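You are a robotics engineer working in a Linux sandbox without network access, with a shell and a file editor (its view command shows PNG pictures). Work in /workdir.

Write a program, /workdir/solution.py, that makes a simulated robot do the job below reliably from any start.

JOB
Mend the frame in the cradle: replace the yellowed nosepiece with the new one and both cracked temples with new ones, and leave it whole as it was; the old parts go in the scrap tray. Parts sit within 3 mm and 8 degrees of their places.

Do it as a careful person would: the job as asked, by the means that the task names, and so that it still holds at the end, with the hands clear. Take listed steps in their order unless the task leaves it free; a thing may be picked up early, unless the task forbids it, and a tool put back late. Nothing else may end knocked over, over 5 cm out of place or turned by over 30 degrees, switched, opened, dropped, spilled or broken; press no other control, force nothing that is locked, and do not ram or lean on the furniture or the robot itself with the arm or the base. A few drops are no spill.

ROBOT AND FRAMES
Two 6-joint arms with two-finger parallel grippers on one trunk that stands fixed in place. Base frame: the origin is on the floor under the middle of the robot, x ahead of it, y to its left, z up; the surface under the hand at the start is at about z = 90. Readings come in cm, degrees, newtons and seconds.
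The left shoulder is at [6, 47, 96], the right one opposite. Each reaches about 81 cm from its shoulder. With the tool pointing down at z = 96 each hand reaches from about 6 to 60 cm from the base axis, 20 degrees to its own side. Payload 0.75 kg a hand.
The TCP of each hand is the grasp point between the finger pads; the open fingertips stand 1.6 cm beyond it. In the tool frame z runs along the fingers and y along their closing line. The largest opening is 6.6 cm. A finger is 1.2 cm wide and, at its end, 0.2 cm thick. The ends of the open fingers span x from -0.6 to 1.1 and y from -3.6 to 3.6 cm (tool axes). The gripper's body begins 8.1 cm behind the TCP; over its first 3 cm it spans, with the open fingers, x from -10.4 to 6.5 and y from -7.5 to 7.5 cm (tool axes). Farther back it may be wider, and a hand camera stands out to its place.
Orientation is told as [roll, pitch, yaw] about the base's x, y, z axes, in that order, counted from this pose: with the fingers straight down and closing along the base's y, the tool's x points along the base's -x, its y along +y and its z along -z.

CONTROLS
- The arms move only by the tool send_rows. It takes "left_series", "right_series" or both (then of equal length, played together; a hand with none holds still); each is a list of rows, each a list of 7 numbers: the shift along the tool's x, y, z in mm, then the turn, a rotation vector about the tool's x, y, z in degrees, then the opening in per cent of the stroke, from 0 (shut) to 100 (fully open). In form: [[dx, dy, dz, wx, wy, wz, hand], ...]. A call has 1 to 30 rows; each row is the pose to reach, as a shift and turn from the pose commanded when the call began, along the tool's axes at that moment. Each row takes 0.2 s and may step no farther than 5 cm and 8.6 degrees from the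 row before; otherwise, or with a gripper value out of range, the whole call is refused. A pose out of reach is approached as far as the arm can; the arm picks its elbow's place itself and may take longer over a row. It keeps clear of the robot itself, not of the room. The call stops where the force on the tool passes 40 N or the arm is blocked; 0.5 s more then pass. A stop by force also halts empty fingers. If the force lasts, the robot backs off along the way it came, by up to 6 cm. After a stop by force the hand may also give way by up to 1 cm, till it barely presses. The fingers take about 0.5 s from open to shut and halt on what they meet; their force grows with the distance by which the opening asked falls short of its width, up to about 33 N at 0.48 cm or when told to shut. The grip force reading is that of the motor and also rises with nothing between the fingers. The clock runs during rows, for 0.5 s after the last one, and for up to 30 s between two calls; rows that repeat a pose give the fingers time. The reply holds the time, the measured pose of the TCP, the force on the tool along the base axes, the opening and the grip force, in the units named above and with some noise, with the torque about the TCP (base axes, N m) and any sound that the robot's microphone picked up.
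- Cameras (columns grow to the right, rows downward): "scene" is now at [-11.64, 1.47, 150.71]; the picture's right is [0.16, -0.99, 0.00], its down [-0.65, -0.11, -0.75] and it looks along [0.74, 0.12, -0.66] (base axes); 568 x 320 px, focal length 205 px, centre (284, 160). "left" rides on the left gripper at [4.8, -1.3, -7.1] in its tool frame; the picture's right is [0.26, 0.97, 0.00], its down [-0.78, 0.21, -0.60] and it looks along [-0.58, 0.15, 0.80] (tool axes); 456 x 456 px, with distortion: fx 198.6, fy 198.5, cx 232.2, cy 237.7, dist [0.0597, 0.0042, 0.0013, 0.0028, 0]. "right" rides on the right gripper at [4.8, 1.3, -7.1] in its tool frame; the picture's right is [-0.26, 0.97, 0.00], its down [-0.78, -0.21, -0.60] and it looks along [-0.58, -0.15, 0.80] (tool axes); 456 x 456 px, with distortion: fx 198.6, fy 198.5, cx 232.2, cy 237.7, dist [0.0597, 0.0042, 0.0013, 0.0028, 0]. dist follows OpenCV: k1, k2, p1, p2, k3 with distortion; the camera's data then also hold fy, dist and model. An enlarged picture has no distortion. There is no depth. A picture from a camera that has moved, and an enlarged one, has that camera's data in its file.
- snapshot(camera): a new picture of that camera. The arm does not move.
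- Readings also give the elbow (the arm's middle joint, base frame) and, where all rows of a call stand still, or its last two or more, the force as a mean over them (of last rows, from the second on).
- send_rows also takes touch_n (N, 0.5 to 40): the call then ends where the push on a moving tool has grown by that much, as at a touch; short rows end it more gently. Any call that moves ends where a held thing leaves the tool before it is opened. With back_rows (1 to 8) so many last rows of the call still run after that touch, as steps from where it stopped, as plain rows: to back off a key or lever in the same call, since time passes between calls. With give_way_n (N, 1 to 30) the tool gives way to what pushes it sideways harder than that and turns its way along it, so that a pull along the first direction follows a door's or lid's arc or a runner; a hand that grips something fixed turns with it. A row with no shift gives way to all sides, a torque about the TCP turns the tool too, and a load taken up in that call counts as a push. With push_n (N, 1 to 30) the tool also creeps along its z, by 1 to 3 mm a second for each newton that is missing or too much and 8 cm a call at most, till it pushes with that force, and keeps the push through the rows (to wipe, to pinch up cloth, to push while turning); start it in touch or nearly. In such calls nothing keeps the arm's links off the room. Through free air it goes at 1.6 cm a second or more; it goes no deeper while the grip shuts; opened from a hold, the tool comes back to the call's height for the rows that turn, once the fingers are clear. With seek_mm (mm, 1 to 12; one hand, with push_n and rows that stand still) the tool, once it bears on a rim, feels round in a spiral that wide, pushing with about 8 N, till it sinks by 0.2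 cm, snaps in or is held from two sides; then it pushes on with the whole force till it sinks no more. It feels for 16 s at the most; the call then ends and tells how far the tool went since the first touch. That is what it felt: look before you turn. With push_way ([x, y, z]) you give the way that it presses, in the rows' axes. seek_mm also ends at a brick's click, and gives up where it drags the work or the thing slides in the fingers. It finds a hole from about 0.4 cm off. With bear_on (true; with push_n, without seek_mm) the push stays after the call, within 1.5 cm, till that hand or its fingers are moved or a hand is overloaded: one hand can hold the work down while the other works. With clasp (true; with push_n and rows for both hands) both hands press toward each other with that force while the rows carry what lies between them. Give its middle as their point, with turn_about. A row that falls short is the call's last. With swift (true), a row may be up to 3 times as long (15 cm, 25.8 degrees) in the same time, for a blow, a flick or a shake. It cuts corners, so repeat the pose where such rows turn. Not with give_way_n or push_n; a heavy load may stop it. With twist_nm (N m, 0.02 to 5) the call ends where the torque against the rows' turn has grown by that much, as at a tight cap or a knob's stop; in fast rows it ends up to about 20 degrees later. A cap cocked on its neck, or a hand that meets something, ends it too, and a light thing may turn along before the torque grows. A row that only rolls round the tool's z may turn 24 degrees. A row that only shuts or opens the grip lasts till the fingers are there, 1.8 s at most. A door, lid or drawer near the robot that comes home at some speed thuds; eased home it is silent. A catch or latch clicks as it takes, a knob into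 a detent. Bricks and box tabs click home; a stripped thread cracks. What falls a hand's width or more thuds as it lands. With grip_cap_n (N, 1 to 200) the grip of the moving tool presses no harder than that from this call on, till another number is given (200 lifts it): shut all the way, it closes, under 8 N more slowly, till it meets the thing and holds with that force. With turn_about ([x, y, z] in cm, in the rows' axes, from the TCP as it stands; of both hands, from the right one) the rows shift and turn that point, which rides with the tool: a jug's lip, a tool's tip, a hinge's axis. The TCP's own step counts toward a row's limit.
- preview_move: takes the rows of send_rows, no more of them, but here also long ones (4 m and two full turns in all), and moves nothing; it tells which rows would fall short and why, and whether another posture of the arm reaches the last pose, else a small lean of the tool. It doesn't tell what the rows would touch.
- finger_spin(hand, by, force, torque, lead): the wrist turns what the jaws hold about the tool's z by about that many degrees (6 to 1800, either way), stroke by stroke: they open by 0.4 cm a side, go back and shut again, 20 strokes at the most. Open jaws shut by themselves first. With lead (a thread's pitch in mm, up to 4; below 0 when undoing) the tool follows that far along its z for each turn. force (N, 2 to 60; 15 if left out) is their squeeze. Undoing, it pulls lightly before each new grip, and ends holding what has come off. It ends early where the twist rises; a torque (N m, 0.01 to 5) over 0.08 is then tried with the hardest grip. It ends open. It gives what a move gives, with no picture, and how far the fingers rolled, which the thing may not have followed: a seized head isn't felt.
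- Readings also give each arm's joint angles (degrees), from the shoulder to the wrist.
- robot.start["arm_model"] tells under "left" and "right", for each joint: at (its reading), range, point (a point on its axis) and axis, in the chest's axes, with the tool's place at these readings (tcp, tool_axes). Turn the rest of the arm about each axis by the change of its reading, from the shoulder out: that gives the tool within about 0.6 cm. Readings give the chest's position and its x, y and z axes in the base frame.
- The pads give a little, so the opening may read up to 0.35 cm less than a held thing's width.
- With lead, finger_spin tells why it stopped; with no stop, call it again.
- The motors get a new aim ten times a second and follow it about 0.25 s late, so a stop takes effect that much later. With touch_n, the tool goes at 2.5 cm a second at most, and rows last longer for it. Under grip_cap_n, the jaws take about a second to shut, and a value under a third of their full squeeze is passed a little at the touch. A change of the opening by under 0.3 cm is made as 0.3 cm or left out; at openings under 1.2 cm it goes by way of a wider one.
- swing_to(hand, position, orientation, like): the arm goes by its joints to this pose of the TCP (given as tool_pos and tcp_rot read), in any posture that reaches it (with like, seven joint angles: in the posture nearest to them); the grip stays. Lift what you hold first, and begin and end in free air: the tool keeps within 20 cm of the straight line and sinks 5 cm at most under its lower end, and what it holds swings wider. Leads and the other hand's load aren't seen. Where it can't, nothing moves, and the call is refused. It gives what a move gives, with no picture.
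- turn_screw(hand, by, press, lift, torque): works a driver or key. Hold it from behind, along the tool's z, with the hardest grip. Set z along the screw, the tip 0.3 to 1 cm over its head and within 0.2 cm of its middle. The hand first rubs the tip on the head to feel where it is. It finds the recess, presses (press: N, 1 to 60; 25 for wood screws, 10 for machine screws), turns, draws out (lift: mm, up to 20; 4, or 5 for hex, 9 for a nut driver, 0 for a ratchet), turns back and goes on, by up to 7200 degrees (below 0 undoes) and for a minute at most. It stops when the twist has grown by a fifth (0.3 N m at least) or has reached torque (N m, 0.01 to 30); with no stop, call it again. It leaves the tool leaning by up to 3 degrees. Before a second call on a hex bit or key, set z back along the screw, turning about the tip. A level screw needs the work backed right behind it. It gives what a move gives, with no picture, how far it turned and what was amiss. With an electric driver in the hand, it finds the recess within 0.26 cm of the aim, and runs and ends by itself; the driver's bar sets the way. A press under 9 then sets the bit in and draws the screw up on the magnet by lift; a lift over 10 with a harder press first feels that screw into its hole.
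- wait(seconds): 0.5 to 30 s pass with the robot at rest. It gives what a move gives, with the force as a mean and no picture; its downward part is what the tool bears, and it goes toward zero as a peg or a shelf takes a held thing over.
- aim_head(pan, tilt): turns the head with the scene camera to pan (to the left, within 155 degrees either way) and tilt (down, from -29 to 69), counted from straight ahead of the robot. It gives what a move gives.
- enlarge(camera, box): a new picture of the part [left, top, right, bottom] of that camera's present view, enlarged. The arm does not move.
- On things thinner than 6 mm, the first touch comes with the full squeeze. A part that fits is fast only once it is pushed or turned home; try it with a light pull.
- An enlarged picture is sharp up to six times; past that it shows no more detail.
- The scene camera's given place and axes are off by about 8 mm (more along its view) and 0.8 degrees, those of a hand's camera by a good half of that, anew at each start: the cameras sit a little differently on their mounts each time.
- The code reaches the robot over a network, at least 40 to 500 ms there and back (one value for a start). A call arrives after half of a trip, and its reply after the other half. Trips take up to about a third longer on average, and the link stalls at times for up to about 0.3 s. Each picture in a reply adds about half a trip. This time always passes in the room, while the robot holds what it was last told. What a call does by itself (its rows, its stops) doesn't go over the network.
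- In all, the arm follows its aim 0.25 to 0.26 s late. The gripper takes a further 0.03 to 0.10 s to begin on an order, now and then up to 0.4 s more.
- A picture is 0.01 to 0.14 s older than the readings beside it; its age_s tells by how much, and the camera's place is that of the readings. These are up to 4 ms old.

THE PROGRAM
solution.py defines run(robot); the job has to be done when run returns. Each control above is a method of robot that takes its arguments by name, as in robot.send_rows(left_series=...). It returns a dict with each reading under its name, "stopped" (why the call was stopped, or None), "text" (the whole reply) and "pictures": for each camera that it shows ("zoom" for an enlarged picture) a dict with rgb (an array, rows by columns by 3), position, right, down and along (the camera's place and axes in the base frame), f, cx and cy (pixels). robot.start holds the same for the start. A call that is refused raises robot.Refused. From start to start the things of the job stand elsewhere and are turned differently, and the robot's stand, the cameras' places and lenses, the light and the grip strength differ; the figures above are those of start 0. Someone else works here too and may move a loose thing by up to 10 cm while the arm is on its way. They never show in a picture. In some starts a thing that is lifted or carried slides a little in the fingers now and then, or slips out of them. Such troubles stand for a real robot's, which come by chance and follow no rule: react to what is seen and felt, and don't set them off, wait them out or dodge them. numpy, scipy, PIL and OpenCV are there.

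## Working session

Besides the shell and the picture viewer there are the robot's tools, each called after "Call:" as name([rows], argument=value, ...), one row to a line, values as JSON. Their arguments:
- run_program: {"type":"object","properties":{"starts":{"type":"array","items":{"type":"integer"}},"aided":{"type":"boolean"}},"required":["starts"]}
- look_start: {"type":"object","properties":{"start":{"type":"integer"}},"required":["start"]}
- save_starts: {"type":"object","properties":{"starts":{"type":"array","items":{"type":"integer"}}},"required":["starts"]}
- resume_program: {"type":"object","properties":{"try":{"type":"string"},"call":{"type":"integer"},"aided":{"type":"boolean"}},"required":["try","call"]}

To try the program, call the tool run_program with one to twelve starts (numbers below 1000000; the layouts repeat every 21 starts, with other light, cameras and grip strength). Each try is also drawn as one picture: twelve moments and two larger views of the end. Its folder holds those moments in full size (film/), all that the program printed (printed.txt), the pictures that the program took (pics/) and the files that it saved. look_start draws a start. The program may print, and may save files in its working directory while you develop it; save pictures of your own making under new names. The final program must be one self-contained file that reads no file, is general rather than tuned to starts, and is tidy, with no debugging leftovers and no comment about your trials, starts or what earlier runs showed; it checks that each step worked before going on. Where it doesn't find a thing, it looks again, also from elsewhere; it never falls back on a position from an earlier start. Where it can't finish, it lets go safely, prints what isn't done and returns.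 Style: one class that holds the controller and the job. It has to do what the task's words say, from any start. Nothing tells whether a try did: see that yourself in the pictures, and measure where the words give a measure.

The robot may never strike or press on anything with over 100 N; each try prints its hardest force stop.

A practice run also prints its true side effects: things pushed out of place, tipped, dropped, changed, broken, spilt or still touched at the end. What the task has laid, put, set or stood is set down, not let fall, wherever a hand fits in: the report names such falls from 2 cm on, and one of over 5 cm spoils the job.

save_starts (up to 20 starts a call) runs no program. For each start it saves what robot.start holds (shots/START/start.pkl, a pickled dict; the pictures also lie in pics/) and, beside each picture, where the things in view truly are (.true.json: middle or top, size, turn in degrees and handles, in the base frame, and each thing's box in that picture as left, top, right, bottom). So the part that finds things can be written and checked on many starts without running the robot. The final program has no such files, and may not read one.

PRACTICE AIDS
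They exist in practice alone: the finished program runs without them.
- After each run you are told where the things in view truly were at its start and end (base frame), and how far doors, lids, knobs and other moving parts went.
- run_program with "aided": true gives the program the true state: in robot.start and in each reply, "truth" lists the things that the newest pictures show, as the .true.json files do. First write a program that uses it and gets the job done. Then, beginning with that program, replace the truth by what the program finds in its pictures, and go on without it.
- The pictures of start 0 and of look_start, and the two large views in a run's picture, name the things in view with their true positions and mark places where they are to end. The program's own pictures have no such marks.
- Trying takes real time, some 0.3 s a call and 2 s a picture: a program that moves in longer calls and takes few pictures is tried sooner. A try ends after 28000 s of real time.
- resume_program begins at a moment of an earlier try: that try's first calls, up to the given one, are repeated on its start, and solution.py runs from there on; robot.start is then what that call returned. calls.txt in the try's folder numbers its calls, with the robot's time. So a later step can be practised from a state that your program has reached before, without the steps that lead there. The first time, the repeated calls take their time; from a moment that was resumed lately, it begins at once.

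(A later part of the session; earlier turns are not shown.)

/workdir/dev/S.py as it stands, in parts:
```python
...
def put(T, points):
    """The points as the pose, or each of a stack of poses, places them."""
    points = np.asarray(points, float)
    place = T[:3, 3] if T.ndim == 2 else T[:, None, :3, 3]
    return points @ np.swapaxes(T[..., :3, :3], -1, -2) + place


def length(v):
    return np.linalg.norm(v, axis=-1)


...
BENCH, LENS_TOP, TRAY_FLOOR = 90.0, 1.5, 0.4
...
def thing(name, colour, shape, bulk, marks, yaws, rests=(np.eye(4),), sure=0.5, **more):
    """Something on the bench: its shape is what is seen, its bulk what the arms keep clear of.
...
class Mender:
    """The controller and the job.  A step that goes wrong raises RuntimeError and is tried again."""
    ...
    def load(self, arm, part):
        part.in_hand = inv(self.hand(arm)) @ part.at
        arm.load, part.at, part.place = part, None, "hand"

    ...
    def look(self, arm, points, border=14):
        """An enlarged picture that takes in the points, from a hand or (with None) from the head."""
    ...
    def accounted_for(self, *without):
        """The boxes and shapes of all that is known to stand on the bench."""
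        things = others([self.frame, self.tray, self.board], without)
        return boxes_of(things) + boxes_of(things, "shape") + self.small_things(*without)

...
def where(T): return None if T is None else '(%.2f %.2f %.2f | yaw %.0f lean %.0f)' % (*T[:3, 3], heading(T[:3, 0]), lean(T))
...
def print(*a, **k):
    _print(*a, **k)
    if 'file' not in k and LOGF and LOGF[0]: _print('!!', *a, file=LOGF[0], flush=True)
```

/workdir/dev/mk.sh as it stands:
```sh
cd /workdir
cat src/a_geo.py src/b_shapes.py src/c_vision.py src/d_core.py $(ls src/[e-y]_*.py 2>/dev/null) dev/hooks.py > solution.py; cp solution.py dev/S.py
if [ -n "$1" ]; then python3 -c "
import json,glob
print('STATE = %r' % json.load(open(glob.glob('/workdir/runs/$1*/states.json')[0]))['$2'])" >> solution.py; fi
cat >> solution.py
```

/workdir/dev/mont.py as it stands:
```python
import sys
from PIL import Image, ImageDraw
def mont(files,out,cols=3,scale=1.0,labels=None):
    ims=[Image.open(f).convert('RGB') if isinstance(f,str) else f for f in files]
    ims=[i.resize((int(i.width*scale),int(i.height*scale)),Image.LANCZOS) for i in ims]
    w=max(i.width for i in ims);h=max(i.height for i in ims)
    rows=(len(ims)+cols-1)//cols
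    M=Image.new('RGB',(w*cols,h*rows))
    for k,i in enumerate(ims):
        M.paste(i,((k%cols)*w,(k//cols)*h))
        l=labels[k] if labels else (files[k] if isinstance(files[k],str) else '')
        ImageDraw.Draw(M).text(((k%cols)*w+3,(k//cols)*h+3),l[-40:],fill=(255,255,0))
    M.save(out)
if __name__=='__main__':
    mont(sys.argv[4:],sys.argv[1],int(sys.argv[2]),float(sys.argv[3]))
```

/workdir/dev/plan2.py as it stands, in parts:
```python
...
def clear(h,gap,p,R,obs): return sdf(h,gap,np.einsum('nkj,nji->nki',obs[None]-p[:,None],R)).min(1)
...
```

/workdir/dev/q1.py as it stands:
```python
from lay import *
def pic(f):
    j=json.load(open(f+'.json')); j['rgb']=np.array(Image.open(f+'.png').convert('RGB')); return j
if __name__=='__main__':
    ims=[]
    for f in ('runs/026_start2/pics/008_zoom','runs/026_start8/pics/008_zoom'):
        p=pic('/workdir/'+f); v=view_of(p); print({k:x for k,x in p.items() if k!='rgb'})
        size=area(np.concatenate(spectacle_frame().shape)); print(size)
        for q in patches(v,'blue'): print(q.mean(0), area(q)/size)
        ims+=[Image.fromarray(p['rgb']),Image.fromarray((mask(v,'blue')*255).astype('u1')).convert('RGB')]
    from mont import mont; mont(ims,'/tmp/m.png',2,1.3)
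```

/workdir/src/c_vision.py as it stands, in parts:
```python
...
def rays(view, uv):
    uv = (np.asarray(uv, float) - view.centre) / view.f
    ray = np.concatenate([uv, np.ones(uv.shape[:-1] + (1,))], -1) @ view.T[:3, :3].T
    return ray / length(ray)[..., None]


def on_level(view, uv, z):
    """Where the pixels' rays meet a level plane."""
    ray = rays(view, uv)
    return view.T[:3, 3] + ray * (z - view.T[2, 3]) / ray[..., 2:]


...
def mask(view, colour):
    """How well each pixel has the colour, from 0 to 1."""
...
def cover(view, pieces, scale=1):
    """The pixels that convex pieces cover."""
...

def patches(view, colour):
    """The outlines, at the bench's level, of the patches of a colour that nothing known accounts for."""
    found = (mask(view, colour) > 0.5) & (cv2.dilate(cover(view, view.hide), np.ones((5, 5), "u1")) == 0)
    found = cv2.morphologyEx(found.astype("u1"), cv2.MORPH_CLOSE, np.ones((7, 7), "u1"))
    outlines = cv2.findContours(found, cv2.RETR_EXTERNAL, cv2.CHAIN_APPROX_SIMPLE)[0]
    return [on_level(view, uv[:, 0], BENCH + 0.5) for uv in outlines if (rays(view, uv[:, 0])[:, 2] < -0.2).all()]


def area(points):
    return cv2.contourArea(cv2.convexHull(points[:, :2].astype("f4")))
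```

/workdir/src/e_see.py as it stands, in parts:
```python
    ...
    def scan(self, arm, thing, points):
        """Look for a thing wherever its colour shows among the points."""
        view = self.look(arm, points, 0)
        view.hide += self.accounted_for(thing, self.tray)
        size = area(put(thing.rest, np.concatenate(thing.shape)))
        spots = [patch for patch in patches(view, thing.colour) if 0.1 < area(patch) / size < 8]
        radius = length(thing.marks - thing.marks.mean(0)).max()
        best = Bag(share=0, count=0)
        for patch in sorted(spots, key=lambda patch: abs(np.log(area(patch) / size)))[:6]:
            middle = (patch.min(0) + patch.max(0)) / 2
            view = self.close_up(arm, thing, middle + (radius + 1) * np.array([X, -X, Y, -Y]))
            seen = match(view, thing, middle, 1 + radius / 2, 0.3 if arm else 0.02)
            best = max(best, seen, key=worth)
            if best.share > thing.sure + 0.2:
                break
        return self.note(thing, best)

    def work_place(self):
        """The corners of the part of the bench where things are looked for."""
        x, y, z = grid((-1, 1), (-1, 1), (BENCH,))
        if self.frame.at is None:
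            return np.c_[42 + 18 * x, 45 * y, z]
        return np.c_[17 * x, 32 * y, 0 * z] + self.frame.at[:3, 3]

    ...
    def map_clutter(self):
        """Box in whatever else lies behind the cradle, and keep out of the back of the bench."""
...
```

Call:
run_program(starts=[52,53,54,55,56,57,58,59,60,61])

```text
start 52: the program ran to its end; ended at 15 s after 17 calls; force stops 0; side effects: none; picture: runs/028_start52/film.png
truly, at the start (base frame, cm): glasses front middle [40.0, -1.0, 91.8], turned -90.0 degrees; new nosepiece middle [28.2, -1.5, 90.6], turned -15.0 degrees; new temple middle [43.9, -16.9, 97.9], turned -78.0 degrees; new temple middle [44.9, -21.6, 97.9], turned -78.0 degrees; cracked temple middle [39.9, 5.4, 98.9], turned -90.0 degrees; cracked temple middle [39.9, -7.3, 98.9], turned -90.0 degrees; scrap tray top [39.5, 17.5, 90.4], turned -90.0 degrees; scrap tray middle [39.5, 17.5, 91.7], turned -90.0 degrees; optical screwdriver middle [54.7, 17.4, 90.5], turned -84.0 degrees; right bench top drawer middle [41.6, -2.0, 77.3], slid to -0.0 (shut 0.0, open 29.0); spares board middle [40.9, -19.9, 91.7], turned -78.0 degrees; black glasses case lid middle [57.0, 36.0, 94.6], turned to -0.0 degrees (shut 0.0, open 105.0); nose pad pliers middle [64.7, 8.1, 90.5], turned 80.0 degrees; glasses case middle [57.0, 36.0, 91.4], turned -90.0 degrees
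truly, at the end (base frame, cm): glasses front middle [40.0, -1.0, 91.8], turned -90.0 degrees; new nosepiece middle [28.2, -1.5, 90.6], turned -15.0 degrees; new temple middle [43.9, -16.9, 97.9], turned -78.0 degrees; new temple middle [44.9, -21.6, 97.9], turned -78.0 degrees; yellowed nosepiece middle [40.2, -1.0, 92.6], turned -90.0 degrees; cracked temple middle [39.9, 5.4, 98.9], turned -90.0 degrees; cracked temple middle [39.9, -7.3, 98.9], turned -90.0 degrees; scrap tray top [39.5, 17.5, 90.4], turned -90.0 degrees; spares board middle [40.9, -19.9, 91.7], turned -78.0 degrees; scrap tray middle [39.5, 17.5, 91.7], turned -90.0 degrees; black glasses case lid middle [57.0, 36.0, 94.6], turned to -0.0 degrees (shut 0.0, open 105.0); glasses case middle [57.0, 36.0, 91.4], turned -90.0 degrees; glasses middle [54.0, 57.4, 92.1], turned -84.0 degrees; optical screwdriver middle [54.7, 17.4, 90.5], turned -84.0 degrees
truly, parts that move: right bench top drawer slides from 0 (shut) to 290 (open) mm: -0 at the start, -0 to -0 on the way, -0 at the end; black glasses case lid turns from 0 (shut) to 105 (open) degrees: -0 at the start, -0 to -0 on the way, -0 at the end

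start 53: the program ran to its end; ended at 20 s after 17 calls; force stops 0; side effects: none; picture: runs/028_start53/film.png
truly, at the start (base frame, cm): glasses front middle [40.0, -1.0, 91.8], turned -90.0 degrees; new temple middle [40.3, -17.2, 97.9], turned -97.0 degrees; cracked temple middle [39.9, 5.3, 98.9], turned -90.0 degrees; cracked temple middle [39.9, -7.4, 98.9], turned -90.0 degrees; scrap tray top [39.5, 17.5, 90.4], turned -90.0 degrees; scrap tray middle [39.5, 17.5, 91.7], turned -90.0 degrees; spares board middle [36.5, -19.2, 91.7], turned -97.0 degrees; optical screwdriver middle [54.7, 17.4, 90.5], turned -84.0 degrees; right bench top drawer middle [41.6, -2.0, 77.3], slid to -0.0 (shut 0.0, open 29.0); blue round glasses left temple middle [55.4, -14.5, 92.9], turned to 0.0 degrees (shut 85.0, open 0.0); nose pad pliers middle [64.7, 8.1, 90.5], turned 80.0 degrees; nose pad pliers arm middle [66.7, 7.4, 90.5], turned to -0.0 degrees (shut 0.0, open 25.0); black glasses case lid middle [57.0, 36.0, 94.6], turned to -0.0 degrees (shut 0.0, open 105.0)
truly, at the end (base frame, cm): glasses front middle [40.0, -1.0, 91.8], turned -90.0 degrees; new nosepiece middle [48.1, -14.2, 90.6], turned -94.0 degrees; new temple middle [40.3, -17.2, 97.9], turned -97.0 degrees; new temple middle [39.7, -22.0, 97.9], turned -97.0 degrees; cracked temple middle [39.9, 5.3, 98.9], turned -90.0 degrees; cracked temple middle [39.9, -7.4, 98.9], turned -90.0 degrees; scrap tray top [39.5, 17.5, 90.4], turned -90.0 degrees; spares board middle [36.5, -19.2, 91.7], turned -97.0 degrees; scrap tray middle [39.5, 17.5, 91.7], turned -90.0 degrees; black glasses case lid middle [57.0, 36.0, 94.6], turned to -0.0 degrees (shut 0.0, open 105.0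); glasses case middle [57.0, 36.0, 91.4], turned -90.0 degrees; glasses middle [54.0, 57.4, 92.1], turned -84.0 degrees; optical screwdriver middle [54.7, 17.4, 90.5], turned -84.0 degrees
truly, parts that move: right bench top drawer slides from 0 (shut) to 290 (open) mm: -0 at the start, -0 to -0 on the way, -0 at the end; blue round glasses left temple turns from 85 (shut) to 0 (open) degrees: 0 at the start, 0 to 0 on the way, 0 at the end; nose pad pliers arm turns from 0 (shut) to 25 (open) degrees: -0 at the start, -0 to -0 on the way, -0 at the end; black glasses case lid turns from 0 (shut) to 105 (open) degrees: -0 at the start, -0 to -0 on the way, -0 at the end

start 54: the program ran to its end; ended at 14 s after 17 calls; force stops 0; side effects: none; picture: runs/028_start54/film.png
truly, at the start (base frame, cm): glasses front middle [45.0, -6.0, 91.8], turned -90.0 degrees; new nosepiece middle [35.0, -13.7, 90.6], turned -80.0 degrees; new temple middle [45.6, -22.7, 97.9], turned -78.0 degrees; new temple middle [46.6, -27.4, 97.9], turned -78.0 degrees; yellowed nosepiece middle [45.2, -6.0, 92.6], turned -90.0 degrees; cracked temple middle [44.9, 0.4, 98.9], turned -90.0 degrees; cracked temple middle [44.9, -12.3, 98.9], turned -90.0 degrees; scrap tray top [44.5, 12.5, 90.4], turned -90.0 degrees; scrap tray middle [44.5, 12.5, 91.7], turned -90.0 degrees; optical screwdriver middle [59.7, 12.4, 90.5], turned -84.0 degrees; spares board middle [42.6, -25.7, 91.7], turned -78.0 degrees; right bench top drawer middle [46.6, -7.0, 77.3], slid to -0.0 (shut 0.0, open 29.0)
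truly, at the end (base frame, cm): glasses front middle [45.0, -6.0, 91.8], turned -90.0 degrees; new nosepiece middle [35.0, -13.7, 90.6], turned -80.0 degrees; new temple middle [45.6, -22.7, 97.9], turned -78.0 degrees; new temple middle [46.6, -27.4, 97.9], turned -78.0 degrees; yellowed nosepiece middle [45.2, -6.0, 92.6], turned -90.0 degrees; cracked temple middle [44.9, 0.4, 98.9], turned -90.0 degrees; cracked temple middle [44.9, -12.3, 98.9], turned -90.0 degrees; scrap tray top [44.5, 12.5, 90.4], turned -90.0 degrees; spares board middle [42.6, -25.7, 91.7], turned -78.0 degrees; scrap tray middle [44.5, 12.5, 91.7], turned -90.0 degrees; black glasses case lid middle [62.0, 31.0, 94.6], turned to -0.0 degrees (shut 0.0, open 105.0)
truly, parts that move: right bench top drawer slides from 0 (shut) to 290 (open) mm: -0 at the start, -0 to -0 on the way, -0 at the end; black glasses case lid turns from 0 (shut) to 105 (open) degrees: -0 at the start, -0 to -0 on the way, -0 at the end

start 55: the program ran to its end; ended at 16 s after 17 calls; force stops 0; side effects: none; picture: runs/028_start55/film.png
truly, at the start (base frame, cm): glasses front middle [40.0, -1.0, 91.8], turned -90.0 degrees; new nosepiece middle [28.6, -4.8, 90.6], turned 22.0 degrees; new temple middle [44.5, -14.2, 97.9], turned -70.0 degrees; new temple middle [46.2, -18.7, 97.9], turned -70.0 degrees; yellowed nosepiece middle [40.1, -1.0, 92.6], turned -90.0 degrees; cracked temple middle [39.9, 5.3, 98.9], turned -90.0 degrees; cracked temple middle [39.9, -7.4, 98.9], turned -90.0 degrees; scrap tray top [39.5, 17.5, 90.4], turned -90.0 degrees; scrap tray middle [39.5, 17.5, 91.7], turned -90.0 degrees; optical screwdriver middle [54.7, 17.4, 90.5], turned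 -84.0 degrees; spares board middle [42.0, -17.7, 91.7], turned -70.0 degrees; right bench top drawer middle [41.6, -2.0, 77.3], slid to -0.0 (shut 0.0, open 29.0); blue round glasses left temple middle [55.4, -14.5, 92.9], turned to 0.0 degrees (shut 85.0, open 0.0); black glasses case lid middle [57.0, 36.0, 94.6], turned to -0.0 degrees (shut 0.0, open 105.0)
truly, at the end (base frame, cm): glasses front middle [40.0, -1.0, 91.8], turned -90.0 degrees; new nosepiece middle [28.6, -4.8, 90.6], turned 22.0 degrees; new temple middle [44.5, -14.2, 97.9], turned -70.0 degrees; new temple middle [46.2, -18.7, 97.9], turned -70.0 degrees; yellowed nosepiece middle [40.1, -1.0, 92.6], turned -90.0 degrees; cracked temple middle [39.9, 5.3, 98.9], turned -90.0 degrees; cracked temple middle [39.9, -7.4, 98.9], turned -90.0 degrees; scrap tray top [39.5, 17.5, 90.4], turned -90.0 degrees; scrap tray middle [39.5, 17.5, 91.7], turned -90.0 degrees; spares board middle [42.0, -17.7, 91.7], turned -70.0 degrees; black glasses case lid middle [57.0, 36.0, 94.6], turned to -0.0 degrees (shut 0.0, open 105.0); glasses case middle [57.0, 36.0, 91.4], turned -90.0 degrees; glasses middle [54.0, 57.4, 92.1], turned -84.0 degrees; optical screwdriver middle [54.7, 17.4, 90.5], turned -84.0 degrees
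truly, parts that move: right bench top drawer slides from 0 (shut) to 290 (open) mm: -0 at the start, -0 to -0 on the way, -0 at the end; blue round glasses left temple turns from 85 (shut) to 0 (open) degrees: 0 at the start, 0 to 0 on the way, 0 at the end; black glasses case lid turns from 0 (shut) to 105 (open) degrees: -0 at the start, -0 to -0 on the way, -0 at the end

start 56: the program ran to its end; ended at 14 s after 17 calls; force stops 0; side effects: none; picture: runs/028_start56/film.png
truly, at the start (base frame, cm): glasses front middle [40.0, 19.0, 91.8], turned -90.0 degrees; new nosepiece middle [29.4, -0.3, 90.6], turned -87.0 degrees; new temple middle [44.0, 5.0, 97.9], turned -76.0 degrees; new temple middle [45.1, 0.4, 97.9], turned -76.0 degrees; yellowed nosepiece middle [40.2, 19.0, 92.6], turned -90.0 degrees; cracked temple middle [39.9, 25.4, 98.9], turned -90.0 degrees; cracked temple middle [39.9, 12.7, 98.9], turned -90.0 degrees; scrap tray top [39.5, 37.5, 90.4], turned -90.0 degrees; scrap tray middle [39.5, 37.5, 91.7], turned -90.0 degrees; optical screwdriver middle [54.7, 37.4, 90.5], turned -84.0 degrees; black glasses case lid middle [57.0, 56.0, 94.6], turned to -0.0 degrees (shut 0.0, open 105.0); glasses case middle [57.0, 56.0, 91.4], turned -90.0 degrees; nose pad pliers middle [64.7, 28.1, 90.5], turned 80.0 degrees; nose pad pliers arm middle [66.7, 27.4, 90.5], turned to -0.0 degrees (shut 0.0, open 25.0); right bench top drawer middle [41.6, 18.0, 77.3], slid to -0.0 (shut 0.0, open 29.0); frame warmer mode dial middle [73.8, 51.0, 95.8], turned to 0.0 degrees (shut 0.0, open 100.0)
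truly, at the end (base frame, cm): glasses front middle [40.0, 19.0, 91.8], turned -90.0 degrees; new temple middle [44.0, 5.0, 97.9], turned -76.0 degrees; new temple middle [45.1, 0.4, 97.9], turned -76.0 degrees; yellowed nosepiece middle [40.2, 19.0, 92.6], turned -90.0 degrees; cracked temple middle [39.9, 25.4, 98.9], turned -90.0 degrees; cracked temple middle [39.9, 12.7, 98.9], turned -90.0 degrees; scrap tray top [39.5, 37.5, 90.4], turned -90.0 degrees; scrap tray middle [39.5, 37.5, 91.7], turned -90.0 degrees; optical screwdriver middle [54.7, 37.4, 90.5], turned -84.0 degrees; black glasses case lid middle [57.0, 56.0, 94.6], turned to -0.0 degrees (shut 0.0, open 105.0)
truly, parts that move: black glasses case lid turns from 0 (shut) to 105 (open) degrees: -0 at the start, -0 to -0 on the way, -0 at the end; nose pad pliers arm turns from 0 (shut) to 25 (open) degrees: -0 at the start, -0 to -0 on the way, -0 at the end; right bench top drawer slides from 0 (shut) to 290 (open) mm: -0 at the start, -0 to -0 on the way, -0 at the end; frame warmer mode dial turns from 0 (shut) to 100 (open) degrees: 0 at the start, 0 to 0 on the way, 0 at the end

start 57: the program ran to its end; ended at 17 s after 17 calls; force stops 0; side effects: none; picture: runs/028_start57/film.png
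truly, at the start (base frame, cm): glasses front middle [40.0, -1.0, 91.8], turned -90.0 degrees; new temple middle [39.1, -15.1, 97.9], turned -83.0 degrees; new temple middle [39.7, -19.8, 97.9], turned -83.0 degrees; yellowed nosepiece middle [40.1, -1.0, 92.6], turned -90.0 degrees; cracked temple middle [39.9, 5.3, 98.9], turned -90.0 degrees; cracked temple middle [39.9, -7.4, 98.9], turned -90.0 degrees; scrap tray top [39.5, 17.5, 90.4], turned -90.0 degrees; scrap tray middle [39.5, 17.5, 91.7], turned -90.0 degrees; spares board middle [35.9, -17.9, 91.7], turned -83.0 degrees; optical screwdriver middle [54.7, 17.4, 90.5], turned -84.0 degrees; right bench top drawer middle [41.6, -2.0, 77.3], slid to -0.0 (shut 0.0, open 29.0); blue round glasses left temple middle [55.4, -14.5, 92.9], turned to 0.0 degrees (shut 85.0, open 0.0); nose pad pliers middle [64.7, 8.1, 90.5], turned 80.0 degrees; black glasses case lid middle [57.0, 36.0, 94.6], turned to -0.0 degrees (shut 0.0, open 105.0); nose pad pliers arm middle [66.7, 7.4, 90.5], turned to -0.0 degrees (shut 0.0, open 25.0)
truly, at the end (base frame, cm): glasses front middle [40.0, -1.0, 91.8], turned -90.0 degrees; new nosepiece middle [50.2, -11.6, 90.6], turned 72.0 degrees; new temple middle [39.1, -15.1, 97.9], turned -83.0 degrees; new temple middle [39.7, -19.8, 97.9], turned -83.0 degrees; yellowed nosepiece middle [40.1, -1.0, 92.6], turned -90.0 degrees; cracked temple middle [39.9, 5.3, 98.9], turned -90.0 degrees; cracked temple middle [39.9, -7.4, 98.9], turned -90.0 degrees; scrap tray top [39.5, 17.5, 90.4], turned -90.0 degrees; spares board middle [35.9, -17.9, 91.7], turned -83.0 degrees; scrap tray middle [39.5, 17.5, 91.7], turned -90.0 degrees; black glasses case lid middle [57.0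, 36.0, 94.6], turned to -0.0 degrees (shut 0.0, open 105.0); glasses case middle [57.0, 36.0, 91.4], turned -90.0 degrees; glasses middle [54.0, 57.4, 92.1], turned -84.0 degrees; optical screwdriver middle [54.7, 17.4, 90.5], turned -84.0 degrees
truly, parts that move: right bench top drawer slides from 0 (shut) to 290 (open) mm: -0 at the start, -0 to -0 on the way, -0 at the end; blue round glasses left temple turns from 85 (shut) to 0 (open) degrees: 0 at the start, 0 to 0 on the way, 0 at the end; black glasses case lid turns from 0 (shut) to 105 (open) degrees: -0 at the start, -0 to -0 on the way, -0 at the end; nose pad pliers arm turns from 0 (shut) to 25 (open) degrees: -0 at the start, -0 to -0 on the way, -0 at the end

start 58: the program ran to its end; ended at 10 s after 17 calls; force stops 0; side effects: none; picture: runs/028_start58/film.png
truly, at the start (base frame, cm): glasses front middle [40.0, -1.0, 91.8], turned -90.0 degrees; new nosepiece middle [46.8, -8.9, 90.6], turned -175.0 degrees; new temple middle [39.8, -16.1, 97.9], turned -69.0 degrees; new temple middle [41.5, -20.6, 97.9], turned -69.0 degrees; yellowed nosepiece middle [40.2, -1.0, 92.6], turned -90.0 degrees; cracked temple middle [39.9, 5.4, 98.9], turned -90.0 degrees; cracked temple middle [39.9, -7.3, 98.9], turned -90.0 degrees; scrap tray top [39.5, 17.5, 90.4], turned -90.0 degrees; scrap tray middle [39.5, 17.5, 91.7], turned -90.0 degrees; optical screwdriver middle [54.7, 17.4, 90.5], turned -84.0 degrees; right bench top drawer middle [41.6, -2.0, 77.3], slid to -0.0 (shut 0.0, open 29.0); spares board middle [37.3, -19.7, 91.7], turned -69.0 degrees; black glasses case lid middle [57.0, 36.0, 94.6], turned to -0.0 degrees (shut 0.0, open 105.0); glasses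 case middle [57.0, 36.0, 91.4], turned -90.0 degrees; nose pad pliers middle [64.7, 8.1, 90.5], turned 80.0 degrees; blue round glasses left temple middle [55.4, -14.5, 92.9], turned to 0.0 degrees (shut 85.0, open 0.0)
truly, at the end (base frame, cm): glasses front middle [40.0, -1.0, 91.8], turned -90.0 degrees; new nosepiece middle [46.8, -8.9, 90.6], turned -175.0 degrees; new temple middle [39.8, -16.1, 97.9], turned -69.0 degrees; new temple middle [41.5, -20.6, 97.9], turned -69.0 degrees; yellowed nosepiece middle [40.2, -1.0, 92.6], turned -90.0 degrees; cracked temple middle [39.9, 5.4, 98.9], turned -90.0 degrees; cracked temple middle [39.9, -7.3, 98.9], turned -90.0 degrees; scrap tray top [39.5, 17.5, 90.4], turned -90.0 degrees; spares board middle [37.3, -19.7, 91.7], turned -69.0 degrees; scrap tray middle [39.5, 17.5, 91.7], turned -90.0 degrees; black glasses case lid middle [57.0, 36.0, 94.6], turned to -0.0 degrees (shut 0.0, open 105.0); glasses case middle [57.0, 36.0, 91.4], turned -90.0 degrees; glasses middle [54.0, 57.4, 92.1], turned -84.0 degrees; optical screwdriver middle [54.7, 17.4, 90.5], turned -84.0 degrees
truly, parts that move: right bench top drawer slides from 0 (shut) to 290 (open) mm: -0 at the start, -0 to -0 on the way, -0 at the end; black glasses case lid turns from 0 (shut) to 105 (open) degrees: -0 at the start, -0 to -0 on the way, -0 at the end; blue round glasses left temple turns from 85 (shut) to 0 (open) degrees: 0 at the start, 0 to 0 on the way, 0 at the end

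start 59: the program ran to its end; ended at 8 s after 17 calls; force stops 0; side effects: none; picture: runs/028_start59/film.png
truly, at the start (base frame, cm): glasses front middle [40.0, 14.0, 91.8], turned -90.0 degrees; new temple middle [41.3, -5.8, 97.9], turned -89.0 degrees; new temple middle [41.4, -10.6, 97.9], turned -89.0 degrees; yellowed nosepiece middle [40.2, 14.0, 92.6], turned -90.0 degrees; cracked temple middle [39.9, 20.4, 98.9], turned -90.0 degrees; cracked temple middle [39.9, 7.7, 98.9], turned -90.0 degrees; scrap tray top [39.5, 32.5, 90.4], turned -90.0 degrees; scrap tray middle [39.5, 32.5, 91.7], turned -90.0 degrees; optical screwdriver middle [54.7, 32.4, 90.5], turned -84.0 degrees; right bench top drawer middle [41.6, 13.0, 77.3], slid to -0.0 (shut 0.0, open 29.0); spares board middle [37.8, -8.2, 91.7], turned -89.0 degrees; blue round glasses left temple middle [55.4, 0.5, 92.9], turned to 0.0 degrees (shut 85.0, open 0.0); nose pad pliers middle [64.7, 23.1, 90.5], turned 80.0 degrees; nose pad pliers arm middle [66.7, 22.4, 90.5], turned to -0.0 degrees (shut 0.0, open 25.0); job tray middle [62.0, 1.0, 92.1], turned 0.0 degrees; black glasses case lid middle [57.0, 51.0, 94.6], turned to -0.0 degrees (shut 0.0, open 105.0)
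truly, at the end (base frame, cm): glasses front middle [40.0, 14.0, 91.8], turned -90.0 degrees; new nosepiece middle [46.0, 4.2, 90.6], turned -70.0 degrees; new temple middle [41.3, -5.8, 97.9], turned -89.0 degrees; new temple middle [41.4, -10.6, 97.9], turned -89.0 degrees; yellowed nosepiece middle [40.2, 14.0, 92.6], turned -90.0 degrees; cracked temple middle [39.9, 20.4, 98.9], turned -90.0 degrees; cracked temple middle [39.9, 7.7, 98.9], turned -90.0 degrees; scrap tray top [39.5, 32.5, 90.4], turned -90.0 degrees; scrap tray middle [39.5, 32.5, 91.7], turned -90.0 degrees; optical screwdriver middle [54.7, 32.4, 90.5], turned -84.0 degrees; black glasses case lid middle [57.0, 51.0, 94.6], turned to -0.0 degrees (shut 0.0, open 105.0); spares board middle [37.8, -8.2, 91.7], turned -89.0 degrees; glasses case middle [57.0, 51.0, 91.4], turned -90.0 degrees
truly, parts that move: right bench top drawer slides from 0 (shut) to 290 (open) mm: -0 at the start, -0 to -0 on the way, -0 at the end; blue round glasses left temple turns from 85 (shut) to 0 (open) degrees: 0 at the start, 0 to 0 on the way, 0 at the end; nose pad pliers arm turns from 0 (shut) to 25 (open) degrees: -0 at the start, -0 to -0 on the way, -0 at the end; black glasses case lid turns from 0 (shut) to 105 (open) degrees: -0 at the start, -0 to -0 on the way, -0 at the end

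start 60: the program ran to its end; ended at 12 s after 17 calls; force stops 0; side effects: none; picture: runs/028_start60/film.png
truly, at the start (base frame, cm): glasses front middle [40.0, 19.0, 91.8], turned -90.0 degrees; new temple middle [41.6, 5.4, 97.9], turned -97.0 degrees; new temple middle [41.0, 0.6, 97.9], turned -97.0 degrees; yellowed nosepiece middle [40.2, 19.0, 92.6], turned -90.0 degrees; cracked temple middle [39.9, 25.4, 98.9], turned -90.0 degrees; cracked temple middle [39.9, 12.7, 98.9], turned -90.0 degrees; scrap tray top [39.5, 37.5, 90.4], turned -90.0 degrees; scrap tray middle [39.5, 37.5, 91.7], turned -90.0 degrees; optical screwdriver middle [54.7, 37.4, 90.5], turned -84.0 degrees; spares board middle [37.7, 3.5, 91.7], turned -97.0 degrees; black glasses case lid middle [57.0, 56.0, 94.6], turned to -0.0 degrees (shut 0.0, open 105.0); right bench top drawer middle [41.6, 18.0, 77.3], slid to -0.0 (shut 0.0, open 29.0); glasses case middle [57.0, 56.0, 91.4], turned -90.0 degrees; nose pad pliers middle [64.7, 28.1, 90.5], turned 80.0 degrees; nose pad pliers arm middle [66.7, 27.4, 90.5], turned to -0.0 degrees (shut 0.0, open 25.0)
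truly, at the end (base frame, cm): glasses front middle [40.0, 19.0, 91.8], turned -90.0 degrees; new temple middle [41.6, 5.4, 97.9], turned -97.0 degrees; new temple middle [41.0, 0.6, 97.9], turned -97.0 degrees; yellowed nosepiece middle [40.2, 19.0, 92.6], turned -90.0 degrees; cracked temple middle [39.9, 25.4, 98.9], turned -90.0 degrees; cracked temple middle [39.9, 12.7, 98.9], turned -90.0 degrees; scrap tray top [39.5, 37.5, 90.4], turned -90.0 degrees; scrap tray middle [39.5, 37.5, 91.7], turned -90.0 degrees; optical screwdriver middle [54.7, 37.4, 90.5], turned -84.0 degrees; black glasses case lid middle [57.0, 56.0, 94.6], turned to -0.0 degrees (shut 0.0, open 105.0); glasses case middle [57.0, 56.0, 91.4], turned -90.0 degrees
truly, parts that move: black glasses case lid turns from 0 (shut) to 105 (open) degrees: -0 at the start, -0 to -0 on the way, -0 at the end; right bench top drawer slides from 0 (shut) to 290 (open) mm: -0 at the start, -0 to -0 on the way, -0 at the end; nose pad pliers arm turns from 0 (shut) to 25 (open) degrees: -0 at the start, -0 to -0 on the way, -0 at the end

start 61: the program ran to its end; ended at 10 s after 17 calls; force stops 0; side effects: none; picture: runs/028_start61/film.png
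truly, at the start (base frame, cm): glasses front middle [40.0, 9.0, 91.8], turned -90.0 degrees; new nosepiece middle [49.5, 4.2, 90.6], turned 10.0 degrees; new temple middle [40.2, -10.1, 97.9], turned -98.0 degrees; new temple middle [39.6, -14.9, 97.9], turned -98.0 degrees; yellowed nosepiece middle [40.2, 9.0, 92.6], turned -90.0 degrees; cracked temple middle [39.9, 15.3, 98.9], turned -90.0 degrees; cracked temple middle [39.9, 2.6, 98.9], turned -90.0 degrees; scrap tray top [39.5, 27.5, 90.4], turned -90.0 degrees; spares board middle [36.4, -12.0, 91.7], turned -98.0 degrees; scrap tray middle [39.5, 27.5, 91.7], turned -90.0 degrees; blue round glasses left temple middle [55.4, -4.5, 92.9], turned to 0.0 degrees (shut 85.0, open 0.0); optical screwdriver middle [54.7, 27.4, 90.5], turned -84.0 degrees; right bench top drawer middle [41.6, 8.0, 77.3], slid to -0.0 (shut 0.0, open 29.0); glasses middle [62.0, -12.0, 92.5], turned 0.0 degrees; job tray middle [62.0, -4.0, 92.1], turned 0.0 degrees; nose pad pliers middle [64.7, 18.1, 90.5], turned 80.0 degrees
truly, at the end (base frame, cm): glasses front middle [40.0, 9.0, 91.8], turned -90.0 degrees; new nosepiece middle [49.5, 4.2, 90.6], turned 10.0 degrees; new temple middle [40.2, -10.1, 97.9], turned -98.0 degrees; new temple middle [39.6, -14.9, 97.9], turned -98.0 degrees; yellowed nosepiece middle [40.2, 9.0, 92.6], turned -90.0 degrees; cracked temple middle [39.9, 15.3, 98.9], turned -90.0 degrees; cracked temple middle [39.9, 2.6, 98.9], turned -90.0 degrees; scrap tray top [39.5, 27.5, 90.4], turned -90.0 degrees; scrap tray middle [39.5, 27.5, 91.7], turned -90.0 degrees; black glasses case lid middle [57.0, 46.0, 94.6], turned to -0.0 degrees (shut 0.0, open 105.0); spares board middle [36.4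, -12.0, 91.7], turned -98.0 degrees; optical screwdriver middle [54.7, 27.4, 90.5], turned -84.0 degrees; glasses case middle [57.0, 46.0, 91.4], turned -90.0 degrees
truly, parts that move: blue round glasses left temple turns from 85 (shut) to 0 (open) degrees: 0 at the start, 0 to 0 on the way, 0 at the end; right bench top drawer slides from 0 (shut) to 290 (open) mm: -0 at the start, -0 to -0 on the way, -0 at the end; black glasses case lid turns from 0 (shut) to 105 (open) degrees: -0 at the start, -0 to -0 on the way, -0 at the end
```

```bash
cd /workdir; cat > dev/fake.py <<'E'
from lay import *
from q1 import pic
TRUE={0:((40,-1),(35.6,-16.8,-103),(49.3,-25.4,81)),1:((40,-1),(34.7,-22,-79),(50.3,-10.8,49)),2:((40,19),(41.2,-.4,-82),None),3:((40,-1),(43.5,-20.3,-94),(29,-25.9,-151)),
4:((40,19),(40.5,2.5,-81),(29.2,7.8,122)),5:((40,-1),(39.9,-21.9,-94),(30,-17,85)),6:((45,19),(41,2.5,-84),(35.3,17.3,-32)),7:((40,19),(35,.6,-90),(41.5,-6.3,78)),
8:((40,9),(39.3,-10.7,-79),(47.4,13.5,-134)),9:((40,-1),(35.5,-21.6,-80),None),10:((40,-1),(40.9,-19.9,-78),(28.2,-1.5,-15)),11:((40,-1),(36.5,-19.2,-97),(48.1,-14.2,-94)),
12:((45,-6),(42.6,-25.7,-78),(35,-13.7,-80)),13:((40,-1),(42,-17.7,-70),(28.6,-4.8,22)),14:((40,19),(40.9,1.8,-76),(29.4,-.3,-87)),15:((40,-1),(35.9,-17.9,-83),(50.2,-11.6,72)),
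16:((40,-1),(37.3,-19.7,-69),(46.8,-8.9,-175)),17:((40,14),(37.8,-8.2,-89),(46,4.2,-70)),18:((40,19),(37.7,3.5,-97),None),19:((40,9),(36.4,-12,-98),(49.5,4.2,10))}
class Fake:
    Refused=ValueError
    def __init__(s,start):
        d=glob.glob(f'/workdir/runs/02[78]_start{start}')[0]; fs=sorted(f[:-4] for f in glob.glob(d+'/pics/*.png'))
        s.scene=pic([f for f in fs if 'scene' in f][-1]); z=[pic(f) for f in fs if 'zoom' in f]; s.n=0
        s.start={**pickle.load(open(d+'/now.pkl','rb')),'pictures':{'scene':s.scene}}
        f=s.scene['f']*6; s.f=f; s.c=(np.array([s.scene['cx'],s.scene['cy']])+.5)*6-.5
        M=np.zeros((1920,3408,3),'u1')
        for p in [s.scene]+z:
            k=f/p['f']; A=np.array([[k,0,s.c[0]-k*p['cx']],[0,k,s.c[1]-k*p['cy']]])
            W=cv2.warpAffine(p['rgb'],A,(3408,1920),flags=cv2.INTER_CUBIC); m=np.zeros(p['rgb'].shape[:2],'u1'); m[3:-3,3:-3]=1; m=cv2.warpAffine(m,A,(3408,1920),flags=cv2.INTER_NEAREST)
            M[m>0]=W[m>0]
        s.M=M
    def enlarge(s,camera,box):
        s.n+=1; l,t,r,b=[6*v for v in box]; k=568/(r-l); h=int(round((b-t)*k)); im=cv2.resize(s.M[t:b,l:r],(568,h),interpolation=cv2.INTER_AREA)
        return {'text':'','pictures':{'zoom':{**s.scene,'rgb':im,'f':s.f*k,'cx':(s.c[0]-l+.5)*k-.5,'cy':(s.c[1]-t+.5)*k-.5}}}
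E
cd dev; cat > q2.py <<'E'
from fake import *
from mont import mont
mont([Image.fromarray(Fake(s).M[480:1150,700:2500]) for s in (44,51,60,56)],'/tmp/m.png',2,0.5,['44','51','60','56'])
E
python3 q2.py
```

```text
(no output)
```

View /tmp/m.png

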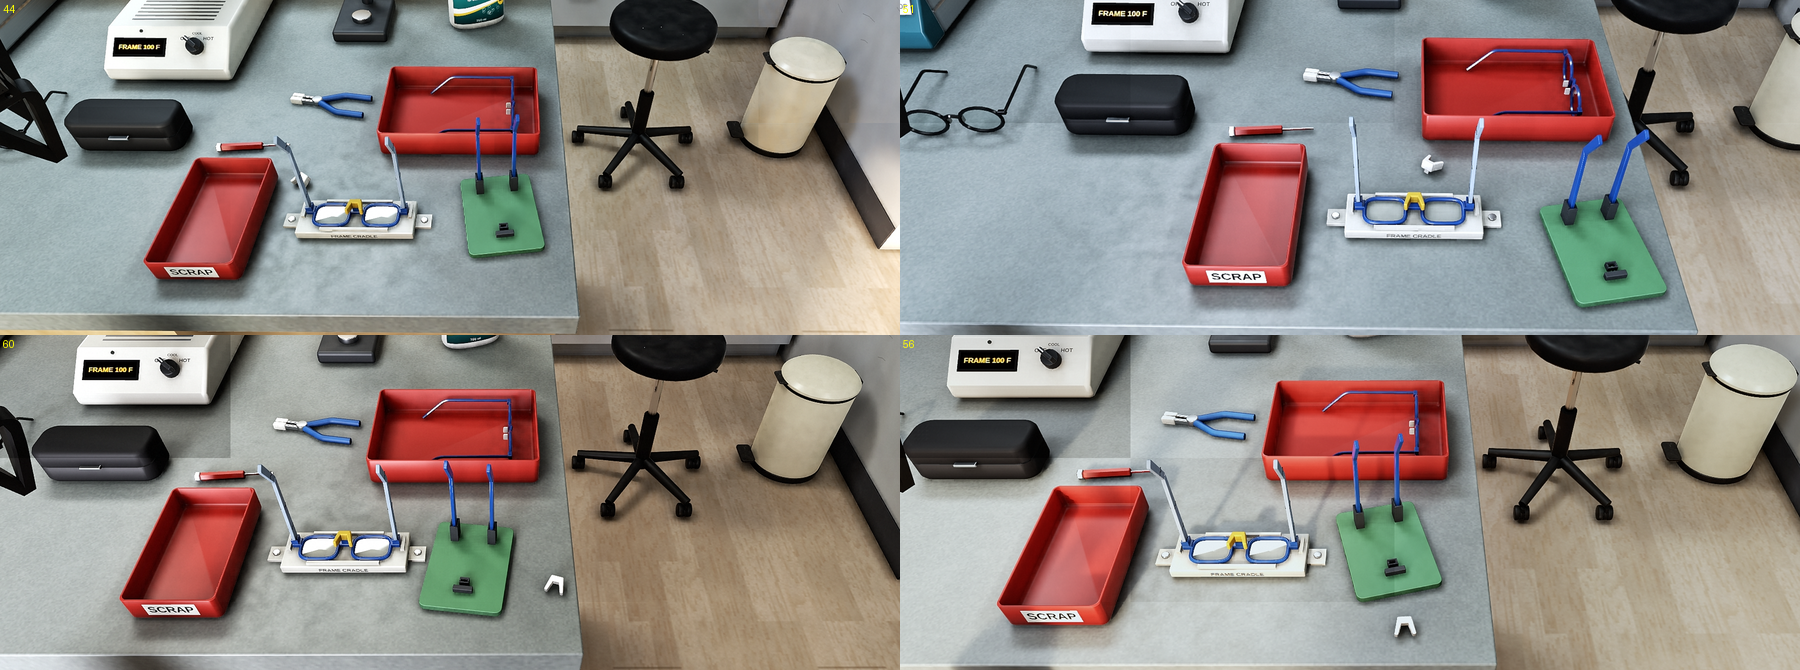

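```bash
cd /workdir; python3 - <<'E'
import re
p='src/c_vision.py'; s=open(p).read()
old=s[s.index('def patches('):s.index('def area(')]
new='''def patches(view, colour, join=0.5):
    """The outlines on the bench of the patches of a colour that nothing known accounts for.

    Specks that are up to join apart count as one patch.
    """
    found = (mask(view, colour) > 0.25) & (cv2.dilate(cover(view, view.hide), np.ones((5, 5), "u1")) == 0)
    width = int(0.4 * join * view.f / (view.T[2, 3] - BENCH)) * 2 + 3
    found = cv2.morphologyEx(found.astype("u1"), cv2.MORPH_CLOSE, np.ones((width, width), "u1"))
    outlines = cv2.findContours(found, cv2.RETR_EXTERNAL, cv2.CHAIN_APPROX_SIMPLE)[0]
    return [on_level(view, uv[:, 0], BENCH + 0.5) for uv in outlines if (rays(view, uv[:, 0])[:, 2] < -0.2).all()]


'''
s=s.replace(old,new); open(p,'w').write(s)
p='src/e_see.py'; s=open(p).read()
s=s.replace('''        spots = [patch for patch in patches(view, thing.colour) if 0.1 < area(patch) / size < 8]
        radius = length(thing.marks - thing.marks.mean(0)).max()
''','''        radius = length(thing.marks - thing.marks.mean(0)).max()
        spots = [patch for patch in patches(view, thing.colour, min(radius / 3, 2)) if 0.1 < area(patch) / size < 8]
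''')
open(p,'w').write(s)
E
bash dev/mk.sh </dev/null; cd dev; cat > q3.py <<'E'
from fake import *
S.log=lambda *a:None
_m=S.match; ALL=[]
def mm(view,thing,*a):
    r=_m(view,thing,*a); ALL.append((r,view)); return r
S.match=mm
for s in map(int,sys.argv[1:]) if sys.argv[1:] else range(42,62):
    R=Fake(s); m=Mender(R); f,b,n=TRUE[s%21]; out='%d'%s
    for t,tr in ((m.frame,f),(m.board,b),(m.tray,(f[0]-.5,f[1]+18.5)),(m.new[0],n)):
        ALL.clear(); ok=m.scan(None,t,m.work_place())
        if t is m.frame: off=t.at[:2,3]-f if ok else 0; out+=' off %s'%off
        def err(T): return length(put(T,t.marks.mean(0)*(t is m.new[0]))[:2]-off-tr[:2]) if tr else 9.9
        out+=' | %s%s '%(t.name.split()[-1][:4],'' if ok else ' NO')+','.join('%.2f%s'%(r.share,'/%d*%.1f'%(r.count,err(r.T)) if err(r.T)<2 else '') for r,v in ALL)
        if ok and err(t.at)>1.5: out+=' BAD'+where(t.at)
    m.map_clutter(); print(out,R.n,len(m.clutter.bulk),flush=True)
E
time python3 q3.py
```

```text
42 off [ 0.71 -0.33] | fram 0.63/213*0.0 | boar 0.92/157*0.2 | tray 0.85/170*0.2 | nose 0.52,0.56,0.45,0.53,0.64,0.34 BAD(39.34 7.35 90.52 | yaw -15 lean 20) 14 12
43 off [1.17 0.83] | fram 0.66/244*0.0 | boar 0.74/134*0.4 | tray 0.92/190*0.3 | nose 0.52,0.57,0.90/46*0.5 11 6
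44 off [0.89 1.17] | fram 0.69/196*0.0 | boar 0.88/130*0.3 | tray 0.88/177*0.4 | nose 0.48,0.57,0.57,0.65,0.71,0.50 BAD(31.58 40.14 90.52 | yaw -119 lean 20) 14 6
45 off [0.75 0.19] | fram 0.68/200*0.0 | boar 0.72/108*0.1 | tray 0.87/167*0.1 | nose 1.00/52*0.4 9 7
46 off [-0.67  0.49] | fram 0.14,0.72/266*0.0 | boar 0.68/119*0.2 | tray 0.53/113*0.5,0.28 | nose 0.46,0.32,0.97/56*0.4 13 8
47 off [ 2.23 -0.01] | fram 0.58/216*0.0,0.20,0.13,0.22 | boar 0.83/150*0.5 | tray 0.91/189*0.4 | nose 0.46,0.56,0.61,0.52,0.45,0.43 BAD(69.53 14.02 90.52 | yaw 165 lean 20) 17 10
48 off [-0.81  0.14] | fram 0.75/212*0.0 | boar 0.79/123*0.4 | tray 0.68/136*0.4,0.63 | nose 0.70,0.88/43*0.2 11 7
49 off [-0.06 -0.81] | fram 0.70/214*0.0 | boar 0.80/131*0.1 | tray 0.70/141*0.4 | nose 0.95/38*0.3 9 10
50 off [-0.22  0.17] | fram 0.71/254*0.0 | boar 0.92/161*0.3 | tray 0.70/145*0.1 | nose 0.52,0.49,0.98/55*0.4 11 8
51 off [ 0.73 -0.13] | fram 0.72/233*0.0 | boar 0.79/137*0.3 | tray 0.76/152*0.3 | nose 0.55,0.53,0.54,0.95 BAD(48.47 -2.81 90.52 | yaw 141 lean 20) 12 8
52 off [-0.62 -0.23] | fram 0.81/244*0.0 | boar 0.65/108*0.4 | tray 0.61/119*0.4,0.36 | nose 0.64,0.96/53*0.2 11 6
53 off [ 1.38 -0.76] | fram 0.73/207*0.0 | boar 0.83/130*0.3 | tray 0.73/140*0.2 | nose 0.40,0.46,0.65,0.55,0.73,0.62 BAD(57.71 -35.94 90.52 | yaw -91 lean 20) 14 9
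54 off [-1.94  0.05] | fram 0.64/236*0.0 | boar 0.52/93*0.4 | tray 0.60/120*0.4,0.47 | nose 0.28,0.89/56*0.1 11 12
55 off [1.19 0.36] | fram 0.74/272*0.0 | boar 0.92/166*0.2 | tray 0.79/162*0.3 | nose 0.61,0.95/58*0.1 10 9
56 off [0.25 0.06] | fram 0.81/267*0.0 | boar 0.56/96*0.3 | tray 0.63/129*0.4,0.28 | nose 0.93/53*0.2 10 7
57 off [1.02 0.23] | fram 0.77/266*0.0 | boar 0.90/157*0.1 | tray 0.74/149*0.1 | nose 0.57,0.32,0.50,0.47,0.19,0.54 BAD(22.91 -24.16 90.52 | yaw -0 lean 20) 14 8
58 off [0.5 0.8] | fram 0.46/171*0.0,0.18,0.10 | boar 0.57/103*0.5 | tray 0.87/179*0.6 | nose 0.40,0.43,0.93/39*0.1 13 10
59 off [ 0.97 -0.03] | fram 0.73/235*0.0 | boar 0.81/137*0.1 | tray 0.73/148*0.3 | nose 0.67,0.71 BAD(61.15 -20.09 90.52 | yaw 134 lean 20) 10 8
60 off [1.31 1.28] | fram 0.71/215*0.0 | boar 0.91/148*0.3 | tray 0.71/145*0.2 | nose 0.58,0.94 BAD(36.42 -6.55 90.52 | yaw -17 lean 20) 10 8
61 off [1.42 0.49] | fram 0.63/180*0.0 | boar 0.95/150*0.4 | tray 0.91/181*0.4 | nose 0.54,0.63,0.48,0.51,0.57,0.72/21*0.2 14 7
real	0m42.203s
user	0m46.540s
sys	0m1.580s
```

```bash
cd /workdir/dev; cat > q4.py <<'E'
from fake import *
from mont import mont
S.log=lambda *a:None
ims=[]
for s in (42,44,47,53,57,59):
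    R=Fake(s); m=Mender(R)
    for t in (m.frame,m.board,m.tray): m.scan(None,t,m.work_place())
    v=m.look(None,m.work_place(),0); v.hide+=m.accounted_for(m.new[0],m.tray)
    im=np.clip(v.image,0,255).astype('u1'); k=mask(v,'white')*(1-cv2.dilate(cover(v,v.hide),np.ones((5,5),'u1')))
    im=(im*(1-k[...,None])+k[...,None]*(255,0,255)).astype('u1'); ims.append(Image.fromarray(im))
mont(ims,'/tmp/m.png',2,1.4)
E
python3 q4.py
```

```text
(no output)
```

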